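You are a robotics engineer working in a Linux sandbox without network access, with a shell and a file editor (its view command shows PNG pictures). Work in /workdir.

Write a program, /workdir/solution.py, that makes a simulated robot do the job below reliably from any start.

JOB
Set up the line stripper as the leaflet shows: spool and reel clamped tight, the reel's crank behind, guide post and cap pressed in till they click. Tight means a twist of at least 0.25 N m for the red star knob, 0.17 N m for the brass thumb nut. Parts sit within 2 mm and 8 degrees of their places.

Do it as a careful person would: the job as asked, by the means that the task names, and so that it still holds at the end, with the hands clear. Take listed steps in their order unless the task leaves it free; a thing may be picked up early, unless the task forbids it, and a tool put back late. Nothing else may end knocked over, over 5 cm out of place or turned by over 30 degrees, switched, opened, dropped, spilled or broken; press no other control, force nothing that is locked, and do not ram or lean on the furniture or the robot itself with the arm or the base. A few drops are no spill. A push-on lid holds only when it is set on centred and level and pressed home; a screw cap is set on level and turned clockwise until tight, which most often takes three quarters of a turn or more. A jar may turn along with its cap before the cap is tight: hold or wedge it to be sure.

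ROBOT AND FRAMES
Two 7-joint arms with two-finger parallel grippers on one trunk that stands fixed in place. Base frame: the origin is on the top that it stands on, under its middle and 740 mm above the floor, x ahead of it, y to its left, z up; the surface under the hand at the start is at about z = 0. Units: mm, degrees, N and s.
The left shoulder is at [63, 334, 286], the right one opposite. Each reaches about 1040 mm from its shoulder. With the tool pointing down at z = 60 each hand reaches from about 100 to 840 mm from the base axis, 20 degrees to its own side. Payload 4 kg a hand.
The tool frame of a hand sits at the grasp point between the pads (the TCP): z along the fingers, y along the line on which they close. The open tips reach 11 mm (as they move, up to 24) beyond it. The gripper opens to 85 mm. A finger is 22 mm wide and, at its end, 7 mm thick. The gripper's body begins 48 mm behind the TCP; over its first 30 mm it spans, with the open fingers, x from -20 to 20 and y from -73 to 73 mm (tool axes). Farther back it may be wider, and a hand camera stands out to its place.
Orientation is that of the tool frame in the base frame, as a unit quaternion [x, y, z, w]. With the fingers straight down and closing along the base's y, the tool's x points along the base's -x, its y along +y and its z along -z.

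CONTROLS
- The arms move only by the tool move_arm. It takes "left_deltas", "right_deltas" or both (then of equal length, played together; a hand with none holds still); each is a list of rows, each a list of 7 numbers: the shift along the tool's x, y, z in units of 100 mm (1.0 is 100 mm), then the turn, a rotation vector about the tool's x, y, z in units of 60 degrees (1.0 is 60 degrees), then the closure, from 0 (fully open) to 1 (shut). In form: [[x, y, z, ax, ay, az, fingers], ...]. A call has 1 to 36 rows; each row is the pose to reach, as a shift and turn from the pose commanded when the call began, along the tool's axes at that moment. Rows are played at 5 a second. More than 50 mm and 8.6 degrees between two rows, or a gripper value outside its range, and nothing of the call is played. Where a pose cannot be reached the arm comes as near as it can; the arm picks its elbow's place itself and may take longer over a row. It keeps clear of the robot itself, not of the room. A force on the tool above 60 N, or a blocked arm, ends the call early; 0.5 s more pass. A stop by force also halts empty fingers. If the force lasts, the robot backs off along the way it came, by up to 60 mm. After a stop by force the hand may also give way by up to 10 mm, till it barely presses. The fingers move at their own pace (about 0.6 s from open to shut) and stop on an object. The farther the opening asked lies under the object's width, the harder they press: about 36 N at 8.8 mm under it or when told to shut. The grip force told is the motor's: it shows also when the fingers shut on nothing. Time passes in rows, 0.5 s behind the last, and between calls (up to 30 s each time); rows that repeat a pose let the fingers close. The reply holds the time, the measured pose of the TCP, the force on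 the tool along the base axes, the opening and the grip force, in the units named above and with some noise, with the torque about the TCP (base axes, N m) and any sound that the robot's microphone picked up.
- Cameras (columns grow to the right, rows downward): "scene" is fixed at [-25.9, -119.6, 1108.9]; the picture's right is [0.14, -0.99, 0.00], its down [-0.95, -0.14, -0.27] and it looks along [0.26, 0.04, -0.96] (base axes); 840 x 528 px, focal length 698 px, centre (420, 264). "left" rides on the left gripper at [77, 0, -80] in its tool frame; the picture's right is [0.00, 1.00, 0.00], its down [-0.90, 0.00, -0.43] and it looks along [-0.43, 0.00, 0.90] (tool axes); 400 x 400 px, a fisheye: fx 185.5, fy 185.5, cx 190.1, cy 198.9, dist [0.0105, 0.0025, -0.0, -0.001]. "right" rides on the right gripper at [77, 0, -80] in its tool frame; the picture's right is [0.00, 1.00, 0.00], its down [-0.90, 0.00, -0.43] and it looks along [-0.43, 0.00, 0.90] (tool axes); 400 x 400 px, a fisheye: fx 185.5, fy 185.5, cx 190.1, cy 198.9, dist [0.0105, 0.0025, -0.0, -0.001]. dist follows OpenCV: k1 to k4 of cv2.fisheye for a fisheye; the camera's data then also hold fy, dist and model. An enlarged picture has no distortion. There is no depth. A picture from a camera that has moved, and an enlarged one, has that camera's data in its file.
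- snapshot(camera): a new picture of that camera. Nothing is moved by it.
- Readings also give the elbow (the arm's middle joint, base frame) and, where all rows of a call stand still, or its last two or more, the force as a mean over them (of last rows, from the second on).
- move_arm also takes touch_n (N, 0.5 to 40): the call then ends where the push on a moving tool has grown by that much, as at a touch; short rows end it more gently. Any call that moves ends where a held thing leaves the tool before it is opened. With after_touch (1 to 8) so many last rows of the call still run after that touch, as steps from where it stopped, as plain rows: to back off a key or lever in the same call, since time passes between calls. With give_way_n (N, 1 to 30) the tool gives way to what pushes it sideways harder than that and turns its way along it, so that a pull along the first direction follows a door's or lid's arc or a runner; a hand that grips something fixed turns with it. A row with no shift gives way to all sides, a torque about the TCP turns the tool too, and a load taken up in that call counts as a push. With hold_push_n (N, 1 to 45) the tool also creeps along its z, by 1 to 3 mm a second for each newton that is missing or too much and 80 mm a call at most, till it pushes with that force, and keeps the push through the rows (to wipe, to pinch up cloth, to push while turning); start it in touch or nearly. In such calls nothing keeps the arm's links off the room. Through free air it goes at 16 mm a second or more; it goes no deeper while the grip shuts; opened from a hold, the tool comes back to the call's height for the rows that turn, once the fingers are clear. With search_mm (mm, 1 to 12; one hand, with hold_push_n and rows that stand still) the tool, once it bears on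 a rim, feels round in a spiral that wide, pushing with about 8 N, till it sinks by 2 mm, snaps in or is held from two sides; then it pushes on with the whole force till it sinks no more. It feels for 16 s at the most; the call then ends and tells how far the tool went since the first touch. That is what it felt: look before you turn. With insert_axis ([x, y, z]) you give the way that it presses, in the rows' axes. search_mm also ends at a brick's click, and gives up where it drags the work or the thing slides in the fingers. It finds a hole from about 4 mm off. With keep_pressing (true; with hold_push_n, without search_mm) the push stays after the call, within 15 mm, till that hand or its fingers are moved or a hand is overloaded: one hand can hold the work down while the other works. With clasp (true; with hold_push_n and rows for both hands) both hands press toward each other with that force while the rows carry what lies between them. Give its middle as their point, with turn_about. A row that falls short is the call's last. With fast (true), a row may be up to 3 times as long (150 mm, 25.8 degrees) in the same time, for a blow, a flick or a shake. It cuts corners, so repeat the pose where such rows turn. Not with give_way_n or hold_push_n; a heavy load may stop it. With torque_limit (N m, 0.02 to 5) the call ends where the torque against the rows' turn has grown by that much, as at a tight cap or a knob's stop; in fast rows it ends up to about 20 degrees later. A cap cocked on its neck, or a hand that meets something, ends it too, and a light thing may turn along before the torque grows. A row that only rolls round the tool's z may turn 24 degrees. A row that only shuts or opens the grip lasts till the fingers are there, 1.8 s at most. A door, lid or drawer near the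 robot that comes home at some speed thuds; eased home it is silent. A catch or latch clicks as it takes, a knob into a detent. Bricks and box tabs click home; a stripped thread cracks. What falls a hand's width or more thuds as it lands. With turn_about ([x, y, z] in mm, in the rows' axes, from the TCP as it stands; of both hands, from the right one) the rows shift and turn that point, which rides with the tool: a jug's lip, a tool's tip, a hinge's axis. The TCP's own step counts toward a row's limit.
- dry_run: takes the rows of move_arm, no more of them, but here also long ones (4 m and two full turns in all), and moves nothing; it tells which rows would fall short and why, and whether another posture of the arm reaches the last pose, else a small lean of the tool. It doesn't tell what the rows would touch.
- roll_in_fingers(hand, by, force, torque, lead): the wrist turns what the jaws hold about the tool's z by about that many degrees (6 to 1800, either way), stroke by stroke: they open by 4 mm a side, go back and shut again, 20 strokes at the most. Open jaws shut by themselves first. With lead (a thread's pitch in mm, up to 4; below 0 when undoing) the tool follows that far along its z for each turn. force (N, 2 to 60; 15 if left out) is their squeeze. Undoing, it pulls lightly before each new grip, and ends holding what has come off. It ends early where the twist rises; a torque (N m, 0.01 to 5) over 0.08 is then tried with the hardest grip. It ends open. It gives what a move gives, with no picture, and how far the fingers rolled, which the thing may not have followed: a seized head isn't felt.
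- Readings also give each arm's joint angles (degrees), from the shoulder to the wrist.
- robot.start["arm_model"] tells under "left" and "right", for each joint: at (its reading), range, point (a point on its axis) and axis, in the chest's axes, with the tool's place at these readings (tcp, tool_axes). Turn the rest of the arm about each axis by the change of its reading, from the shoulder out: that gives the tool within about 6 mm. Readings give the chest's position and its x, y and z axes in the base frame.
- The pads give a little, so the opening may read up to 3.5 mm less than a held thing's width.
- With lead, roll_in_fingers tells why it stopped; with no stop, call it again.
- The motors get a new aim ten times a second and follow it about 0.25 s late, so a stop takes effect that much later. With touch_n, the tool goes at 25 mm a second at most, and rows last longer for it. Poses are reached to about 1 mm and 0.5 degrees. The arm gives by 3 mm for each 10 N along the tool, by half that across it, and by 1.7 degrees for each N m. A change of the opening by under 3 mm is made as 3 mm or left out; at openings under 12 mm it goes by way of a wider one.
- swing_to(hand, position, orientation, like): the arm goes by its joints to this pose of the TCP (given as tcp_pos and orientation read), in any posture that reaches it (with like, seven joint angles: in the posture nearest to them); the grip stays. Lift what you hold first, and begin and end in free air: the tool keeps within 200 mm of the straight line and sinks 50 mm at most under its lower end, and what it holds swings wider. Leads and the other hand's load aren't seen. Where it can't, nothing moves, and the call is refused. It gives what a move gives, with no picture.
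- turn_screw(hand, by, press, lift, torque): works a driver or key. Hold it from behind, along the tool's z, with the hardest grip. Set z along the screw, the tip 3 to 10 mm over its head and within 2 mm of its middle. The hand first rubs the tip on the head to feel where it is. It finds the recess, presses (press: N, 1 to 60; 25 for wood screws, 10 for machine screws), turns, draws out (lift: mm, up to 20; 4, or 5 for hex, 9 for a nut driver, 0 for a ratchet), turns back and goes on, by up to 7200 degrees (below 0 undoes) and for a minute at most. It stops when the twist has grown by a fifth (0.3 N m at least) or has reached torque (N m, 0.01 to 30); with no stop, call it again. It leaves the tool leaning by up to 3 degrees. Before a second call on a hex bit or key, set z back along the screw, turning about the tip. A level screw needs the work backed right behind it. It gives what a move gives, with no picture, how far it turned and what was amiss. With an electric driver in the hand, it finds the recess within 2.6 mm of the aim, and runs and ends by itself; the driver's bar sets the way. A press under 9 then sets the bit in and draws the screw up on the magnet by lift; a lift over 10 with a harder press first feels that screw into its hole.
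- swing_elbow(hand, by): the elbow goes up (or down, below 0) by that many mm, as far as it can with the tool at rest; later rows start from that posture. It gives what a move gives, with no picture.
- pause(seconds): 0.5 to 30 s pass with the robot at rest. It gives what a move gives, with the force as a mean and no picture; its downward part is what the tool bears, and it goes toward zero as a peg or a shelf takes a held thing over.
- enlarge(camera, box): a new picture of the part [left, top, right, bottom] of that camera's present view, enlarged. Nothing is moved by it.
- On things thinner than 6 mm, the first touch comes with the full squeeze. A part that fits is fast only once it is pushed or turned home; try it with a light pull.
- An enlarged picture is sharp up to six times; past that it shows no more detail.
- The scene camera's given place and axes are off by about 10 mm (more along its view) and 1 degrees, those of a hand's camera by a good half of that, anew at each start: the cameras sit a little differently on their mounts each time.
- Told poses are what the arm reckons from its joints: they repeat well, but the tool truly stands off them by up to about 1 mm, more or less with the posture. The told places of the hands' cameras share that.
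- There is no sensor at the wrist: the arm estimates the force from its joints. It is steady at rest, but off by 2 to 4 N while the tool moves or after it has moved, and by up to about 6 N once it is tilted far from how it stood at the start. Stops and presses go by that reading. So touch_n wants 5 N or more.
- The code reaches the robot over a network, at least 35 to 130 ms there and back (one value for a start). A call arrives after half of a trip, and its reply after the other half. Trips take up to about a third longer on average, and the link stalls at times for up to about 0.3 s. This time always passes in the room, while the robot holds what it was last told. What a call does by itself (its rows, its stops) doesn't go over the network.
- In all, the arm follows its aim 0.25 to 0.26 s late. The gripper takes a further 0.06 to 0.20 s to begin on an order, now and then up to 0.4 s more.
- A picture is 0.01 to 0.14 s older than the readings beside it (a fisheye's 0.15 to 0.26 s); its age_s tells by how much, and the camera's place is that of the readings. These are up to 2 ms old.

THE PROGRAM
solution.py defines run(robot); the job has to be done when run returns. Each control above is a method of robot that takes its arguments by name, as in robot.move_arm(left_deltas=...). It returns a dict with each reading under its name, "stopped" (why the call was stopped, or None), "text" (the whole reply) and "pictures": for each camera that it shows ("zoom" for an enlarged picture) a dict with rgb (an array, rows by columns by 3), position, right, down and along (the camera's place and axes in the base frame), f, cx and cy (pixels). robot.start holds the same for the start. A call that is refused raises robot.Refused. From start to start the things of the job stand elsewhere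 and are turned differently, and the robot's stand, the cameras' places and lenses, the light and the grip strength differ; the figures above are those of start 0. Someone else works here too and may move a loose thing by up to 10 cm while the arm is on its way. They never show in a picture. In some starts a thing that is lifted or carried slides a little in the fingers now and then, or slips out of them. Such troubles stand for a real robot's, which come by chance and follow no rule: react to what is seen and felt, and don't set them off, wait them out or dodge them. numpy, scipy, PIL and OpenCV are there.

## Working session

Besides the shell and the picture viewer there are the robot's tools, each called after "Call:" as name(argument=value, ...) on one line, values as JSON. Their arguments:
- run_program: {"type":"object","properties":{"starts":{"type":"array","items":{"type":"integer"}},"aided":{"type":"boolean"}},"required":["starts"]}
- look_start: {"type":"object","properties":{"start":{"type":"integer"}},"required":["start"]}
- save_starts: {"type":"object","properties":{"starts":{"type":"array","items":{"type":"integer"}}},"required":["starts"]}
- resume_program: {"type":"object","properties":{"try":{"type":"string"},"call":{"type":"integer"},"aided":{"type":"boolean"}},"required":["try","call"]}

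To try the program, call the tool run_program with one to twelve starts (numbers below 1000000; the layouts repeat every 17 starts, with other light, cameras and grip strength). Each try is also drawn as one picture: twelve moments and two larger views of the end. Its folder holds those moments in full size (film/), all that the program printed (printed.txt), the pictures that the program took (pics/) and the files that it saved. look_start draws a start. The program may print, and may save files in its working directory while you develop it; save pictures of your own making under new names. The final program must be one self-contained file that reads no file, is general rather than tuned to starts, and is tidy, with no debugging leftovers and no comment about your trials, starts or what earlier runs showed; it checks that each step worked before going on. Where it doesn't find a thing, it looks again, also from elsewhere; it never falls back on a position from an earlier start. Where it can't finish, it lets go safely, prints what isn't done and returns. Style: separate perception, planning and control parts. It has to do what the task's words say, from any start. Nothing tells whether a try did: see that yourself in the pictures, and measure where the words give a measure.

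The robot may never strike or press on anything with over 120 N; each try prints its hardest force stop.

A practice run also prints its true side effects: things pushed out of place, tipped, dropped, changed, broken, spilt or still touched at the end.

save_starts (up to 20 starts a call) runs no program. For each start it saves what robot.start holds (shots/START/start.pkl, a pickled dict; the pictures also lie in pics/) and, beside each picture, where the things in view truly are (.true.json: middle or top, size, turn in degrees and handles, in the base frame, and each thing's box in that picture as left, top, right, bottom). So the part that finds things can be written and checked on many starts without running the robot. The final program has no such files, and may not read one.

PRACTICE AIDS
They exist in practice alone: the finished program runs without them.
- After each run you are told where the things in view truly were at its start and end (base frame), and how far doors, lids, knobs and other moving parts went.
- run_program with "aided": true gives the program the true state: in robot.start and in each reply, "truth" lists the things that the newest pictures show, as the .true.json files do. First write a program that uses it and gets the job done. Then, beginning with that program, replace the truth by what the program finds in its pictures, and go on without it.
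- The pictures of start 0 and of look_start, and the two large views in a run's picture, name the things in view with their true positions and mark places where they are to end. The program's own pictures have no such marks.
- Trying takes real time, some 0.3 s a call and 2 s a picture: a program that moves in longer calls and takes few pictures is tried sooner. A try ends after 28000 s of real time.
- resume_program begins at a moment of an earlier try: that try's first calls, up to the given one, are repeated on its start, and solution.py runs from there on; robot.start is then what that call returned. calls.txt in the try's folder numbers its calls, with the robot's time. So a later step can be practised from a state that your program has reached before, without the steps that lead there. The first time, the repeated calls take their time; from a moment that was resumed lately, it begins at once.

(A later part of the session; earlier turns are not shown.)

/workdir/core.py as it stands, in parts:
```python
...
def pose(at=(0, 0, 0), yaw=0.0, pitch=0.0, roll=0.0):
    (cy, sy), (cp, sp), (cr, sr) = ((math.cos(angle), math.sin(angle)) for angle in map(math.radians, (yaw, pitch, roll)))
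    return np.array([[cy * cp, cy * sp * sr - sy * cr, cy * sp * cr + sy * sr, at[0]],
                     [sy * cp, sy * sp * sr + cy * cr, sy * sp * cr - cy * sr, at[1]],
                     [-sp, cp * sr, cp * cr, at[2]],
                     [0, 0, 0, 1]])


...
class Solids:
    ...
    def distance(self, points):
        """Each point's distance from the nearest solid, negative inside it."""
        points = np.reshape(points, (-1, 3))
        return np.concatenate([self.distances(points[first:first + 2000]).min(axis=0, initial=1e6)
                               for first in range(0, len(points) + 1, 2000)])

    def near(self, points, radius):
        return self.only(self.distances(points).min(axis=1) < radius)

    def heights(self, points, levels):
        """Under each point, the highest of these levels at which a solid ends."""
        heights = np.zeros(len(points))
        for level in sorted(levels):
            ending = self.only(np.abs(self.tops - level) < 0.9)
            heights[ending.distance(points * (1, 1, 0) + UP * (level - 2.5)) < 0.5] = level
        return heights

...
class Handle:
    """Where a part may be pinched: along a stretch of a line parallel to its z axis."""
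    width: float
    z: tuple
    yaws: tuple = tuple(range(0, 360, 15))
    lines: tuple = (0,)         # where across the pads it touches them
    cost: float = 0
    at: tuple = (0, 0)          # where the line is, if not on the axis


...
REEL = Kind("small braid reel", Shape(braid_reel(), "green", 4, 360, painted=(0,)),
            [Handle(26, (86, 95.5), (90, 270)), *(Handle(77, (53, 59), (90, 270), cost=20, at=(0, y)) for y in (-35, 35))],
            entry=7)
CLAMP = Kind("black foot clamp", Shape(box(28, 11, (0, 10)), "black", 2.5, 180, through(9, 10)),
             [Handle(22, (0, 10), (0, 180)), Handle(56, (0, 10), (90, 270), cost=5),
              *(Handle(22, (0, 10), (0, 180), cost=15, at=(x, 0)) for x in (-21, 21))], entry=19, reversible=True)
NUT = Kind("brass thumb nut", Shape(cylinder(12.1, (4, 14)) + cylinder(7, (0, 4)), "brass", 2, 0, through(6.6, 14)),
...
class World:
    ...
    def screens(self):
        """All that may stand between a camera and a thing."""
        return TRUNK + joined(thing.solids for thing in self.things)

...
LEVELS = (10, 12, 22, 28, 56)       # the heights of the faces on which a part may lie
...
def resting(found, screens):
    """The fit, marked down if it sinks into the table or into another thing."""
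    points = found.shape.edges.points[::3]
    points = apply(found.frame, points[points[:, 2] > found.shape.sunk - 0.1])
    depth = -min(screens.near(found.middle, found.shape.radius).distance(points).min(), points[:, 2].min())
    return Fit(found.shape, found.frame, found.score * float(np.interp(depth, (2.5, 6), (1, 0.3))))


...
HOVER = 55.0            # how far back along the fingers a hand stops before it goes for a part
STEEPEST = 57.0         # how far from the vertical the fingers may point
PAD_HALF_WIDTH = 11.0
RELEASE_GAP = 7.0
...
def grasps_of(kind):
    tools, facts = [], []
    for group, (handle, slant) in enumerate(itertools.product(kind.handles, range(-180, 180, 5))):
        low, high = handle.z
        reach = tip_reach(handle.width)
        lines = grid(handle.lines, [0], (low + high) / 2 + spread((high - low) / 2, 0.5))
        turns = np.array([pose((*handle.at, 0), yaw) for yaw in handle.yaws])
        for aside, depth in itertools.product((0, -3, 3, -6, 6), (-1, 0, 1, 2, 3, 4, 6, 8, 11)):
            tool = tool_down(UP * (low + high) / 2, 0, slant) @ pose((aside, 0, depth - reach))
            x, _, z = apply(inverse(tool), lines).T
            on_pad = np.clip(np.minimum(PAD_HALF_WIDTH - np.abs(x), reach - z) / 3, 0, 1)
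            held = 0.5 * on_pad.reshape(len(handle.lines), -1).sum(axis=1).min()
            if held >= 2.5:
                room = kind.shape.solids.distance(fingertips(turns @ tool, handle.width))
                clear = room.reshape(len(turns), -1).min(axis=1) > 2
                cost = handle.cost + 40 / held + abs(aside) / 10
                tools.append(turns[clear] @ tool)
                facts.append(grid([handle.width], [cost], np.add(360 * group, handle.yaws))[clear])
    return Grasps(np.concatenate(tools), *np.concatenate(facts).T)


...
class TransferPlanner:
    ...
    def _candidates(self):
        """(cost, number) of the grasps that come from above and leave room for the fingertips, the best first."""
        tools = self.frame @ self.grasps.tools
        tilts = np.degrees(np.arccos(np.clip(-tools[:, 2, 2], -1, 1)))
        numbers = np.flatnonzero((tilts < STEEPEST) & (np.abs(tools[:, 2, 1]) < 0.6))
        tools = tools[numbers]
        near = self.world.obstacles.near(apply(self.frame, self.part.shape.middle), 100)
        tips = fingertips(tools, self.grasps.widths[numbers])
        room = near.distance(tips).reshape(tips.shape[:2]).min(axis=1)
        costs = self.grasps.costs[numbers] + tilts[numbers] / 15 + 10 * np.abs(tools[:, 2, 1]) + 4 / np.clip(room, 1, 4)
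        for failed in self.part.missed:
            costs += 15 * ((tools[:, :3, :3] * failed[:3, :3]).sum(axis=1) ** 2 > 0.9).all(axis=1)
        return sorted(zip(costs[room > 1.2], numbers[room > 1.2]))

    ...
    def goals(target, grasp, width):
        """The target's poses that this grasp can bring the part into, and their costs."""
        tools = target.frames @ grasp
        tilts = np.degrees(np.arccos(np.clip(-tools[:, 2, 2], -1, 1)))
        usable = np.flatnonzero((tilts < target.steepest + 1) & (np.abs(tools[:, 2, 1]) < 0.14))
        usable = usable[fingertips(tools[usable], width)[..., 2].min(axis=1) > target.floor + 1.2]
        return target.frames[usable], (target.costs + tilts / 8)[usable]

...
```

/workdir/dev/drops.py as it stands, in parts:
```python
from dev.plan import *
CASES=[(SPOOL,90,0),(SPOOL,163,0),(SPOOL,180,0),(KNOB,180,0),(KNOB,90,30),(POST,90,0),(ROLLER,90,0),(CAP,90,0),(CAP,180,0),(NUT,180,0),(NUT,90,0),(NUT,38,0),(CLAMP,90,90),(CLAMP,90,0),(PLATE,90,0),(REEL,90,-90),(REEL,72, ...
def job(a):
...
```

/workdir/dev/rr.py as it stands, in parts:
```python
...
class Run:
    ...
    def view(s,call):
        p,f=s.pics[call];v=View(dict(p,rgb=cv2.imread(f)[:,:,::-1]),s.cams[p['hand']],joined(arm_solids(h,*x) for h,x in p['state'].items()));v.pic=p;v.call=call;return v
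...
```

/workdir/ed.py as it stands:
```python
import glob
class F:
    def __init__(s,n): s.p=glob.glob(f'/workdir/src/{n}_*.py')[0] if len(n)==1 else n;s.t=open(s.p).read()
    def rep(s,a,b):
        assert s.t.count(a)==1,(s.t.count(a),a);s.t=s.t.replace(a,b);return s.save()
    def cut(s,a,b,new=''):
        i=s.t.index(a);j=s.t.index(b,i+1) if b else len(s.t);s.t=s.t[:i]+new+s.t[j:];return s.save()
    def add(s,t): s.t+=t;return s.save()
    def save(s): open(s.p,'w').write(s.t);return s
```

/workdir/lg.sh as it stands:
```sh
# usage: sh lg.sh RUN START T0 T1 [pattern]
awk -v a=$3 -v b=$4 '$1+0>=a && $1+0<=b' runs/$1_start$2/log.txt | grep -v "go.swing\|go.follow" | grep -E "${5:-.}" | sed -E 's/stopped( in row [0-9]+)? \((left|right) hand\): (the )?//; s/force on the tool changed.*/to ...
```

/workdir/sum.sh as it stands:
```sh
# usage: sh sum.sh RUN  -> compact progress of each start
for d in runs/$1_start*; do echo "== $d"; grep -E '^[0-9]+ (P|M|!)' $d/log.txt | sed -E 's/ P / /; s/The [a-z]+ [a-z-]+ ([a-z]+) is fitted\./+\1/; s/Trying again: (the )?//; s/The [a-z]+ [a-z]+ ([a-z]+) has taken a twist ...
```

```bash
cd /workdir; sh sum.sh 022 1200; grep -h ' R ' runs/022*/log.txt | awk '{print $NF, $(NF-1), $(NF-2), $(NF-3)}' | sort -n | head -12
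```

```text
== runs/022_start34
 |200 detour 0s 2 |207 detour 1s 5 |321 +plate |332 there is no way to take the spool. |416 +spool |489 +disc |695 tw 0.60 |709 +knob |785 +post |914 +roller |1007 +cap |1066 +reel |1124 +clampx2 |1397 tw 0.23 |1410 +nut |1632 tw 0.19 |1644 +nut |1678 The stripper is set up. |1678 wall 07:13:25 2180.05
== runs/022_start40
 |186 detour 1s 12 |347 +plate |419 +spool |485 +disc |710 tw 0.59 |718 +knob |793 +post |855 +roller |931 +cap |938 detour 0s 5 |1013 +reel |1093 +clampx2 |1446 tw 0.24 |1460 +nut |1661 tw 0.20 |1674 +nut |1700 The stripper is set up. |1700 wall 07:17:53 2447.79
== runs/022_start42
 |271 +plate |345 +spool |395 +disc |586 tw 0.46 |600 +knob |680 +post |733 +roller |817 +cap |887 +reel |951 +clampx2 |1313 tw 0.24 |1328 +nut |1518 tw 0.27 |1528 +nut |1561 The stripper is set up. |1561 wall 07:10:49 2023.74
== runs/022_start44
 |278 +plate |352 +spool |409 +disc |615 tw 0.51 |624 +knob |707 +post |765 +roller |859 +cap |940 +reel |998 +clampx2 |1251 tw 0.20 |1264 +nut |1493 tw 0.22 |1508 +nut |1542 The stripper is set up. |1542 wall 07:10:49 2023.92
== runs/022_start45
 |263 +plate |329 +spool |381 +disc |588 tw 0.45 |597 +knob |671 +post |737 +roller |805 +cap |888 +reel |954 +clampx2 |1039 nut is not where it was. |1288 tw 0.24 |1305 +nut |1506 tw 0.22 |1520 +nut |1545 The stripper is set up. |1545 wall 07:11:18 2041.15
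== runs/022_start47
 |310 +plate |382 +spool |382 detour 1s 6 |398 detour 0s 3 |468 +disc |668 tw 0.46 |680 +knob |692 detour 0s 3 |770 +post |832 +roller |935 +cap |1026 +reel |1081 fingers have missed the clamp. |1084 M clamp [183. -485. 15.] [223. -529. 15.] |1134 +clamp |1212 clamp was no longer in its place. |1315 +clamp |1560 tw 0.24 |1574 +nut |1642 detour 0s 4 |1808 tw 0.27 |1831 +nut |1859 The stripper is set up. |1859 wall 07:16:58 2381.08
0.64 -28.76 19 clamp
0.74 -14.96 19 clamp
0.74 -29.13 19 clamp
0.99 -0.08 19 clamp
1.04 -13.38 19 clamp
1.04 -5.29 19 clamp
1.05 -13.39 19 clamp
1.14 -32.49 19 clamp
1.24 -9.20 19 clamp
1.30 -10.23 0.00 nut
1.31 -28.41 0.00 clamp
1.53 -44.05 19 clamp
```

View /workdir/runs/022_start34/film.png

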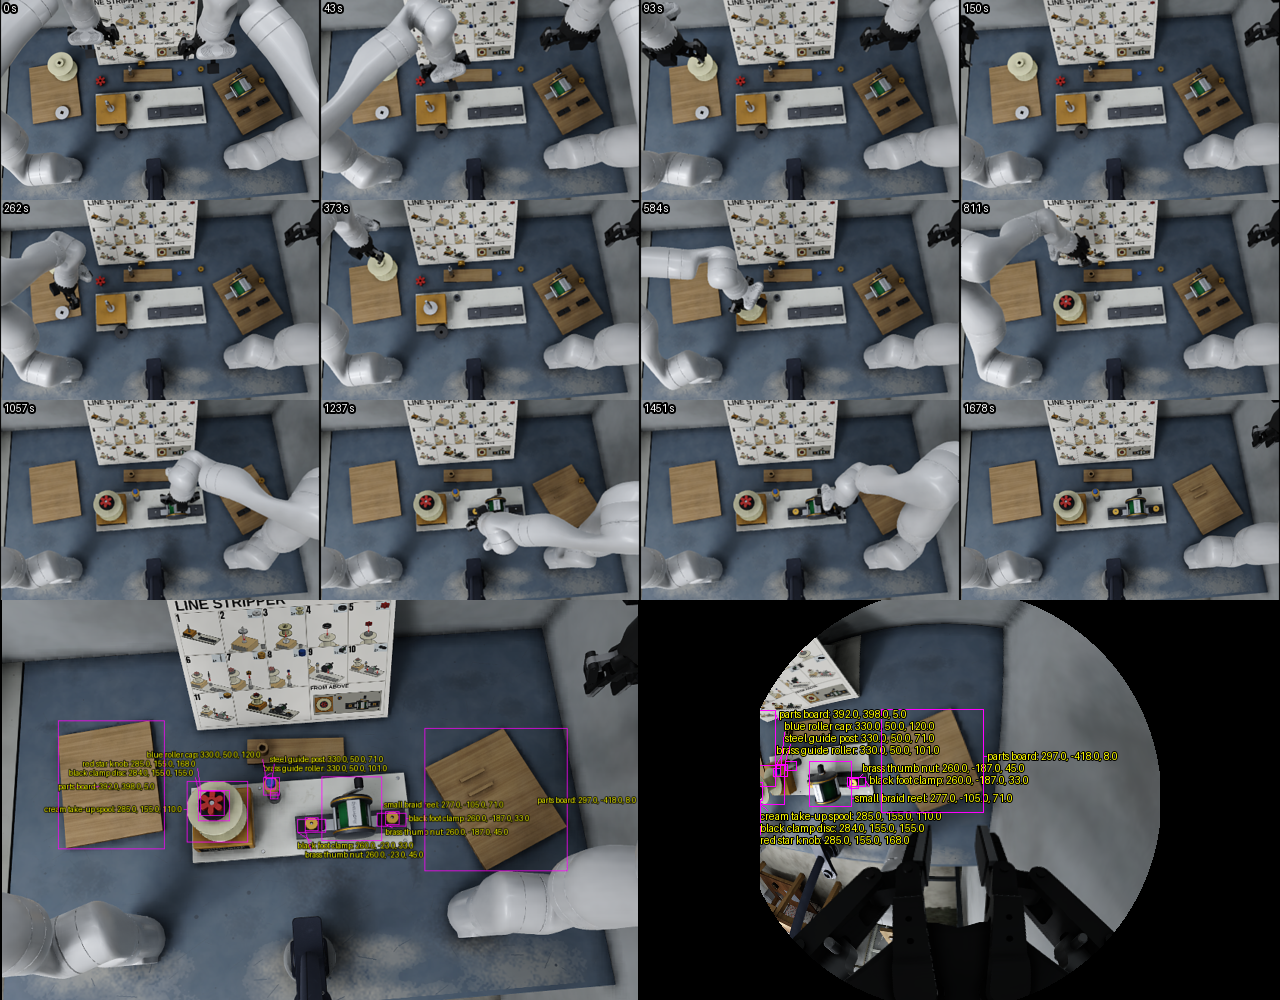

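```bash
cd /workdir && sh lg.sh 022 34 321 365 '^[0-9]+ (F|T|P|C)' | cut -c1-170 | uniq | head -12; echo; sh lg.sh 022 47 1140 1240 '^[0-9]+ (F|P|C|S|H)' | cut -c1-170; echo; sh lg.sh 022 45 1020 1065 '^[0-9]+ (F|T|P|C|S|H)' | cut -c1-170; cat dev/tw.py; python3 dev/tw.py 022
```

```text
321 F plate [284.5 156.1 65.5] y-1.3 t0.0 s 0.60 truth [285 155 65] y90.0 t0 [154, 159]
321 P The plate is fitted.
332 F spool [483.9 352.9 40] y81.9 t180.0 s 0.59 truth [484 352 50] y150.0 t0 [162, 165]
332 T spool 5s None
332 P Trying again: there is no way to take the spool.
357 F spool [483.7 353 50] y-30.2 t0.0 s 0.56 truth [484 352 50] y150.0 t0 [168, 171]
357 T spool 2s left 16 o48.0 [483.7 353 104.9] y-30.2 t0.0 -> [284.5 155.4 164.9] y-89.9 t0.0

1146 F clamp [178 -495.7 21] y68.2 t90.0 s 0.02 truth [223 -529 15] y-109.0 t0 [542, 545]
1167 S clamp 31s [222 -528 15] 0.52 [287 -376 25] 0.18 [251 -309 28] 0.15 [388 -248 9] 0.11
1212 F clamp [222 -528.4 15] y71.4 t0.0 s 0.57 truth [223 -529 15] y-109.0 t0 [562, 565, 569]
1212 P Trying again: the clamp was no longer in its place.
1218 F clamp [222.2 -528.3 15] y71.2 t0.0 s 0.61 truth [223 -529 15] y-109.0 t0 [572, 575]
1229 C True [222.3 -528.2 15] y71.1 t0.0
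1235 H clamp d [-0.1 0.2 2.6] [0 -0 -0.1] s 0.67 at [223.2 -528.3 13.5] truth [223 -530 15] y-109.0 t0 582

1039 C False [323.5 116.6 19] y0.0 t0.0
1039 P Trying again: the nut is not where it was.
1048 F nut [323.7 116.8 19] y0.0 t0.0 s 0.68 truth [323 117 19] y38.0 t0 [495, 498]
1048 T nut 6s left 21 o39.0 [324.6 113.4 40.8] y105.0 t10.0 -> [260.2 73.8 73.8] y90.0 t10.0
import re,sys,glob
for d in sorted(glob.glob(f'runs/{sys.argv[1]}_start*')):
    prev=None;out=[]
    for l in open(d+'/log.txt'):
        m=re.search(r'c\d+ (\w) (\S+) (\d+) .* y(\S+) t.* tq (\S+) w(\S+) g(\d+)',l)
        if m:
            if 'stroke.set_opening' in m[2] and prev: out.append(f"{float(prev[5])-float(m[5]):.2f}".replace('0.','.')+('s' if 'STOP' in prev.string else '')+("'" if int(prev[3])>26 else ''));g=prev[7];h=prev[1]
            prev=m
        if 'twist of' in l or 'REFUSED' in l:
            print(d[5:],l.split()[0],'knob' if 'knob' in l else 'nut',h,'g',g,' '.join(out if 'knob' not in l or len(sys.argv)>2 else []));out=[]
022_start34 695 knob l g 34 
022_start34 1397 nut r g 34 .03 -.05 .06 .02 .03 .02 .03 .03 .00 .03 .03 .17 .34 .25 .23
022_start34 1632 nut r g 34 .02 .03 .03 .04 .01 .01 .04 .01 -.02 .03 .03 .14 .24 .19 .26
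022_start40 710 knob l g 31 
022_start40 1446 nut r g 32 -.01 .03 -.07 .00 .00 -.15 -.01 -.02 .01 .02 .01 .32 -.05 .11 .14 .16 .26 .18 .24 .13 .25
022_start40 1661 nut l g 32 -.08 -.09 .03 -.03 -.14 .11 -.11 -.09 -.01 -.05 -.06 .20 .31 .20
022_start42 586 knob l g 40 
022_start42 1313 nut l g 41 .18 -.02 -.09 .05 .03 -.04 -.02 .05 -.07 .07 .01 .24 .37 .42
022_start42 1518 nut r g 41 .02 .05 .02 .01 .03 .03 .03 .01 .03 .02 .01 .28 .27 .36
022_start44 615 knob l g 42 
022_start44 1251 nut r g 43 .01 .02 -.01 .10 .00 .05 -.01 -.04 .06 .00 .03 .20 .36 .27
022_start44 1493 nut l g 43 -.15 -.08 -.16 .12 .01 -.03 -.09 .01 .18 .14 -.02 .15 .22 .44 .24
022_start45 588 knob l g 35 
022_start45 1288 nut l g 36 .02 -.01 -.02 -.02 .01 .05 -.01 .01 .04 .02 .01 .30 .15 .32 .16 .24
022_start45 1506 nut r g 35 .01 .01 .02 -.01 .05 -.04 .03 -.01 .01 -.03 .03 .22 .30 .34
022_start47 668 knob r g 40 
022_start47 1560 nut l g 40 -.01 .04 .06 -.09 .07 .04 -.03 -.01 -.04 .10 -.05 .24 .16 .31 .13 .39
022_start47 1808 nut l g 40 -.06 .09 .04 .06 .04 .04 .05 .02 .03 .05 .04 .00 .08 .29 .46 .27
```

```bash
cd /workdir; cat dev/refits.py
```

```text
from dev.rr import *
RUN=int(sys.argv[1])
def job(st):
    R=Run(RUN,st);s='';seen=Counter();n=0
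    for e in R.ev('refit'):
        k=KINDS[e[1]];W=world_from(e[4])
        if not e[3]: continue
        m=apply(e[5],k.shape.middle)
        T=[t for t in R.pics[e[3][0]][0]['truth'] if t['name']==e[1] and length(t['centre']-m)<15]
        if not T: continue
        t=T[0];key=(e[1],tuple(t['centre']));seen[key]+=1
        if seen[key]>2: continue
        V=[R.view(c) for c in e[3]];getattr(core,'RATIOS',[]).clear();n+=1
        f=refit(Thing(k.shape,e[2],k,handled=e[7]),V,W);d=f.middle-t['centre'];tl=tilt_of(f.frame)
        if k.reversible: tl=min(tl,180-tl)
        r=getattr(core,'RATIOS',[])
        if length(d)>1.6 or abs(tl-t['tilt'])>2.5 or f.score<.45 or r and (min(r)<.85 or 1<t['tilt']%90):
            s+=f"{st} {e[3][0]} {e[1].split()[-1]} z{t['centre'][2]:.0f} d{d.round(1)} t{tl:.0f}/{t['tilt']} s{f.score:.2f} {r} a{angle_between(V[0].eye-m,V[-1].eye-m):.0f}\n"
    return s+f'{st}: {n} fits\n'
print(''.join(pmap(job,[int(a) for a in sys.argv[2:]])))
```

```bash
cd /workdir && cat > tmp/e.py <<'EOF'
from ed import F
F('d').rep('''    depth = -min(screens.near(found.middle, found.shape.radius).distance(points).min(), points[:, 2].min())
''','''    near = screens.near(found.middle, found.shape.radius)
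    depth = -min(near.distance(points).min(), (points[:, 2] - near.heights(points, LEVELS[:2], inset=2)).min())
''')
F('a').rep('''    def heights(self, points, levels):''','''    def heights(self, points, levels, inset=-0.5):''').rep("(level - 2.5)) < 0.5] = level","(level - 4)) < -inset] = level")
EOF
cp -r src tmp/src_022; grep -n "heights(" src/*.py | cut -c1-150; (timeout 560 ./py dev/drops.py spool reel > tmp/drops.txt; cat tmp/drops.txt)
```

```text
src/a_geometry.py:159:    def heights(self, points, levels):
src/d_finding.py:180:    floor[:, 2] = ground.heights(floor, PERCH_LEVELS)
src/d_finding.py:309:            levels = {shape.lowest(frame), *world.ground.heights(middle + 3 * grid(offsets, offsets, [0]), LEVELS)}
src/d_finding.py:322:    under = world.ground.heights(apply(frame, shape.edges.at_most(20).points), LEVELS)
src/f_grasping.py:213:    spots[:, 2] = world.stripper.solids.heights(spots, [BASE_HEIGHT])
src/f_grasping.py:215:    rims = world.stripper.solids.heights(rims, [BASE_HEIGHT]).reshape(len(spots), -1)
spool 90 0 130 r31(55,35) l18(5,5) 16s
spool 163 0 20 NONE 11s
spool 90 0 20 r22(10,10) l31(55,35) l18(5,5) 37s
spool 180 0 20 NONE 11s
spool 163 0 130 r28(54,20) l30(55,35) r19(10,10) 29s
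reel 90 -90 20 NONE 3s
spool 180 0 130 NONE 12s
reel 90 -90 130 r31(50,40) l17(10,10) 2s
reel 72 0 130 NONE 0s
reel 72 0 20 NONE 2s
reel 65 90 130 r20(55,10) 0s
reel 65 90 20 r26(10,55) r15(0,0) 2s
```

```bash
cd /workdir && cat > tmp/e.py <<'EOF'
from ed import F
F('d').rep('''    depth = -min(screens.near(found.middle, found.shape.radius).distance(points).min(), points[:, 2].min())
''','''    near = screens.near(found.middle, found.shape.radius)
    gaps = points[:, 2] - near.heights(points, LEVELS[:2])
    depth = -min(near.distance(points).min(), points[:, 2].min(), np.percentile(gaps, 5))
''')
F('f').rep('''STEEPEST = 57.0         # how far from the vertical the fingers may point
''','''STEEP, STEEPEST = 56, 82    # how far from the vertical the fingers may point as a rule, and at need
''').rep('''        costs = self.grasps.costs[numbers] + tilts[numbers] / 15 + 10 * np.abs(tools[:, 2, 1]) + 4 / np.clip(room, 1, 4)
''','''        costs = (self.grasps.costs + tilts / 15 + np.maximum(tilts - STEEP, 0))[numbers]
        costs += 10 * np.abs(tools[:, 2, 1]) + 4 / np.clip(room, 1, 4)
''').rep("(target.costs + tilts / 8)[usable]","(target.costs + tilts / 8 + np.maximum(tilts - STEEP, 0))[usable]")
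EOF
PYTHONPATH=. python3 tmp/e.py;  timeout 560 ./py dev/drops.py spool reel
```

```text
spool 90 0 130 r45(71,20) 8s
spool 90 0 20 r22(10,10) l31(55,35) l18(5,5) 66s
spool 163 0 130 r28(54,20) l30(55,35) r19(10,10) 29s
spool 163 0 20 NONE 108s
spool 180 0 130 NONE 12s
reel 90 -90 20 NONE 3s
reel 90 -90 130 r31(50,40) l17(10,10) 2s
reel 72 0 20 NONE 0s
reel 72 0 130 NONE 0s
reel 65 90 20 r26(10,55) r15(0,0) 2s
reel 65 90 130 r20(55,10) 0s
spool 180 0 20 r69(70,20) l41(56,35) r19(10,10) 67s
```

```bash
cd /workdir && cat dev/showfit.py | head -20; grep -h "F small" runs/022_start{34,47}/log.txt | cut -c1-150
```

```text
from dev.rr import *
ims=[]
for a in sys.argv[2:]:
    st,c=map(int,a.split(':'));R=Run(int(sys.argv[1]),st)
    e=[e for e in R.ev('refit') if c in e[3]][0];k=KINDS[e[1]];W=world_from(e[4]);V=[R.view(c) for c in e[3]]
    f=refit(Thing(k.shape,e[2],k,handled=e[7]),V,W);print(a,apply(e[2],k.shape.middle),tilt_of(e[2]),f.middle,tilt_of(f.frame),f.score)
    for v in V[:2]: ims+=[draw(v,[(k.shape,f.frame)],W.screens,crop=280)]
save(ims,4)
1021 F small braid reel [347. -375.2 58.7] y-67.0 t0.0 s 0.57 truth [347. -375. 59.] y-67.0 t0 [466, 469]
1066 F small braid reel [278.6 -104.9 70.8] y-89.8 t0.0 s 0.51 truth [278. -104. 71.] y-90.0 t0 [490, 493]
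947 F small braid reel [269.2 -549.5 58.8] y-112.4 t0.0 s 0.52 truth [269. -550. 59.] y-112.0 t0 [459, 463]
1026 F small braid reel [227.1 -254.1 70.8] y-90.2 t0.0 s 0.51 truth [228. -254. 71.] y-90.0 t0 [487, 490]
```

```bash
cd /workdir && cat > tmp/t.py <<'EOF'
from dev.rr import *
ims=[]
for st,cs in ((34,(466,469,490,493)),(47,(459,463,487,490))):
    R=Run(22,st);ims+=[R.view(c).rgb[40:360,40:360] for c in cs]
cv2.imwrite('tmp/a.png',np.vstack([np.hstack(ims[:4]),np.hstack(ims[4:])])[:,:,::-1])
EOF
./py tmp/t.py
```

```text
(no output)
```

View /workdir/tmp/a.png

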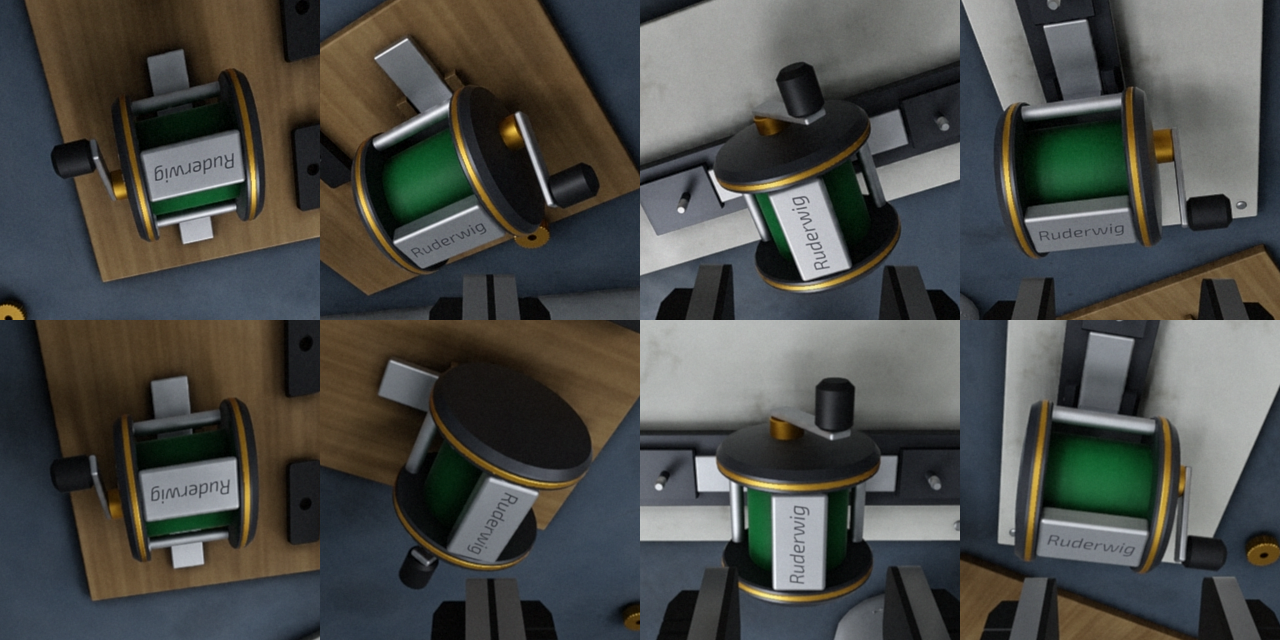

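```bash
cd /workdir && for s in 34 40 42; do grep -A8 -B2 -m1 "H small" runs/022_start$s/log.txt | grep -E "grip|lift|rest" | cut -c1-130; done; cat > tmp/e.py <<'EOF'
from ed import F
F('b').rep('''    """Where a part may be pinched: along a stretch of a line parallel to its z axis."""''','''    """Where a part may be pinched: along a stretch of its z axis, or of a line that is shifted and rolled from it."""''').rep('''    at: tuple = (0, 0)          # where the line is, if not on the axis
''','''    at: tuple = (0, 0, 0)
    roll: float = 0
''').rep('''            [Handle(26, (86, 95.5), (90, 270)), *(Handle(77, (53, 59), (90, 270), cost=20, at=(0, y)) for y in (-35, 35))],
''','''            [Handle(26, (86, 95.5), (90, 270)), Handle(17, (53, 73), cost=40, at=(16, 0, 79), roll=-90),
             *(Handle(76, (-8, 8), (0, 180), cost=20, at=(x, 0, z)) for x, z in ((-25, 60), (-12, 78), (24, 48)))],
''').rep("cost=15, at=(x, 0))","cost=15, at=(x, 0, 0))")
F('f').rep("[pose((*handle.at, 0), yaw) for yaw in handle.yaws]","[pose(handle.at, roll=handle.roll) @ pose(yaw=yaw) for yaw in handle.yaws]")
F('dev/drops.py').rep("(REEL,72,0),","(REEL,72,0),(REEL,72,180),(REEL,180,0),")
EOF
PYTHONPATH=. python3 tmp/e.py;  timeout 560 ./py dev/drops.py reel
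```

```text
1035 c475 r grip.set_opening 2 [330.4 -382.7 116.9] y23.1 t0.1 f [0. -0. 1.] tq 0.22 w25.9 g34 q3 2 
1039 c477 r lift.feel 10 [330.1 -382.1 142.1] y23.1 t0.2 f [-0. 0. -4.] tq -0.01 w25.9 g34 q3 2 
1048 c482 r go.come_to_rest 0 [259.9 -104.4 155.8] y-0.0 t0.3 f [0. 2. -4.] tq 0.06 w25.9 g34 q3 -3 
984 c442 r grip.set_opening 2 [409.5 -221.5 116.8] y8.0 t0.1 f [-1. -2. 2.] tq 0.10 w26.0 g31 q3 -1 
987 c444 r lift.feel 10 [408.8 -221.5 142.3] y8.0 t0.1 f [-0. -1. -5.] tq -0.01 w26.0 g32 q3 -1 
995 c449 r go.come_to_rest 0 [209. 45.5 155.6] y0.3 t0.2 f [-1. -1. -2.] tq 0.19 w26.0 g32 q3 -2 
862 c409 r grip.set_opening 2 [344.7 -400.2 116.7] y-17.1 t0.2 f [-2. -1. 1.] tq 0.10 w26.0 g41 q3 -0 
864 c411 r lift.feel 10 [344.4 -400.1 141.6] y-17.1 t0.2 f [-2. -0. -4.] tq 0.05 w26.0 g41 q3 -0 
872 c416 r go.come_to_rest 0 [260.2 -104.4 155.7] y0.1 t0.0 f [-0. -0. -4.] tq 0.16 w26.0 g41 q3 -1 
reel 90 -90 20 NONE 11s
reel 90 -90 130 r31(50,40) l17(10,10) 13s
reel 72 0 130 r41(52,20) 1s
reel 72 0 20 r44(17,55) r14(0,0) 7s
reel 72 180 130 r41(52,20) 1s
reel 72 180 20 l65(32,40) r15(0,0) 10s
reel 180 0 130 l70(38,55) r72(25,65) r15(0,0) 68s
reel 180 0 20 r67(52,40) r96(10,80) r15(0,0) 76s
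reel 65 90 130 r20(55,10) 0s
reel 65 90 20 r26(10,55) r15(0,0) 5s
```

```bash
cd /workdir && grep -h -B1 -A0 "slipped out" runs/0*/log.txt | cut -c1-200 | head -30; grep -l "left the tool" runs/0*/log.txt runs/0*/printed.txt 2>/dev/null
```

```text
266 c126 l go.follow 7 [459.4 256.4 291.4] y-80.7 t0.5 f [-0. -2. 0.] tq 0.02 w0.0 g33 q3 -3 HEARD thud STOP stopped in row 7 (left hand): the held thing left the tool; the commanded pose is now the m
266 P Trying again: the cream take-up spool has slipped out.
--
211 c113 l lift.feel 10 [174.2 387.8 49.6] y-0.8 t30.1 f [-0. 1. -2.] tq 0.02 w43.9 g3 q3 1 STOP stopped in row 10 (left hand): the held thing left the tool; the commanded pose is now the measured 
211 P Trying again: the silver drive plate has slipped out.
--
389 c191 l go.follow 6 [454.9 439.3 198.3] y-92.6 t0.5 f [1. 1. -2.] tq -0.15 w0.0 g19 q3 -2 STOP stopped in row 4 (left hand): the held thing left the tool; the commanded pose is now the measured o
389 P Trying again: the cream take-up spool has slipped out.
--
813 c378 r go.follow 4 [352.5 62.4 134.7] y150.5 t34.8 f [-0. -0. -1.] tq -0.08 w0.0 g32 q3 -5 STOP stopped in row 4 (right hand): the held thing left the tool; the commanded pose is now the measured 
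813 P Trying again: the brass guide roller has slipped out.
--
931 c424 l go.follow 4 [383.4 48.4 117.9] y-68.6 t42.2 f [-1. -0. -1.] tq 0.03 w0.0 g32 q3 -3 STOP stopped in row 4 (left hand): the held thing left the tool; the commanded pose is now the measured o
931 P Trying again: the brass guide roller has slipped out.
--
778 c354 l go.swing 0 [401.7 108.3 144.3] y-5.8 t0.0 f [-1. 1. 0.] tq 0.01 w0.0 g28 q3 -0 HEARD thud STOP stopped (left hand): the held thing left the tool
778 P Trying again: the brass guide roller has slipped out.
--
934 c431 r go.follow 2 [424.4 -194.7 72.8] y89.8 t0.3 f [0. 2. -1.] tq 0.03 w0.0 g30 q3 -1 STOP stopped in row 2 (right hand): the held thing left the tool; the commanded pose is now the measured 
934 P Trying again: the blue roller cap has slipped out.
--
1126 c527 l go.follow 4 [340.1 -28.8 144.9] y-29.8 t0.1 f [-1. -0. -0.] tq 0.03 w0.0 g30 q3 -2 HEARD thud STOP stopped in row 4 (left hand): the held thing left the tool; the commanded pose is now the
1126 P Trying again: the blue roller cap has slipped out.
runs/007_start2/log.txt
runs/017_start10/log.txt
runs/018_start3/log.txt
runs/021_start18/log.txt
runs/021_start22/log.txt
runs/021_start25/log.txt
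```

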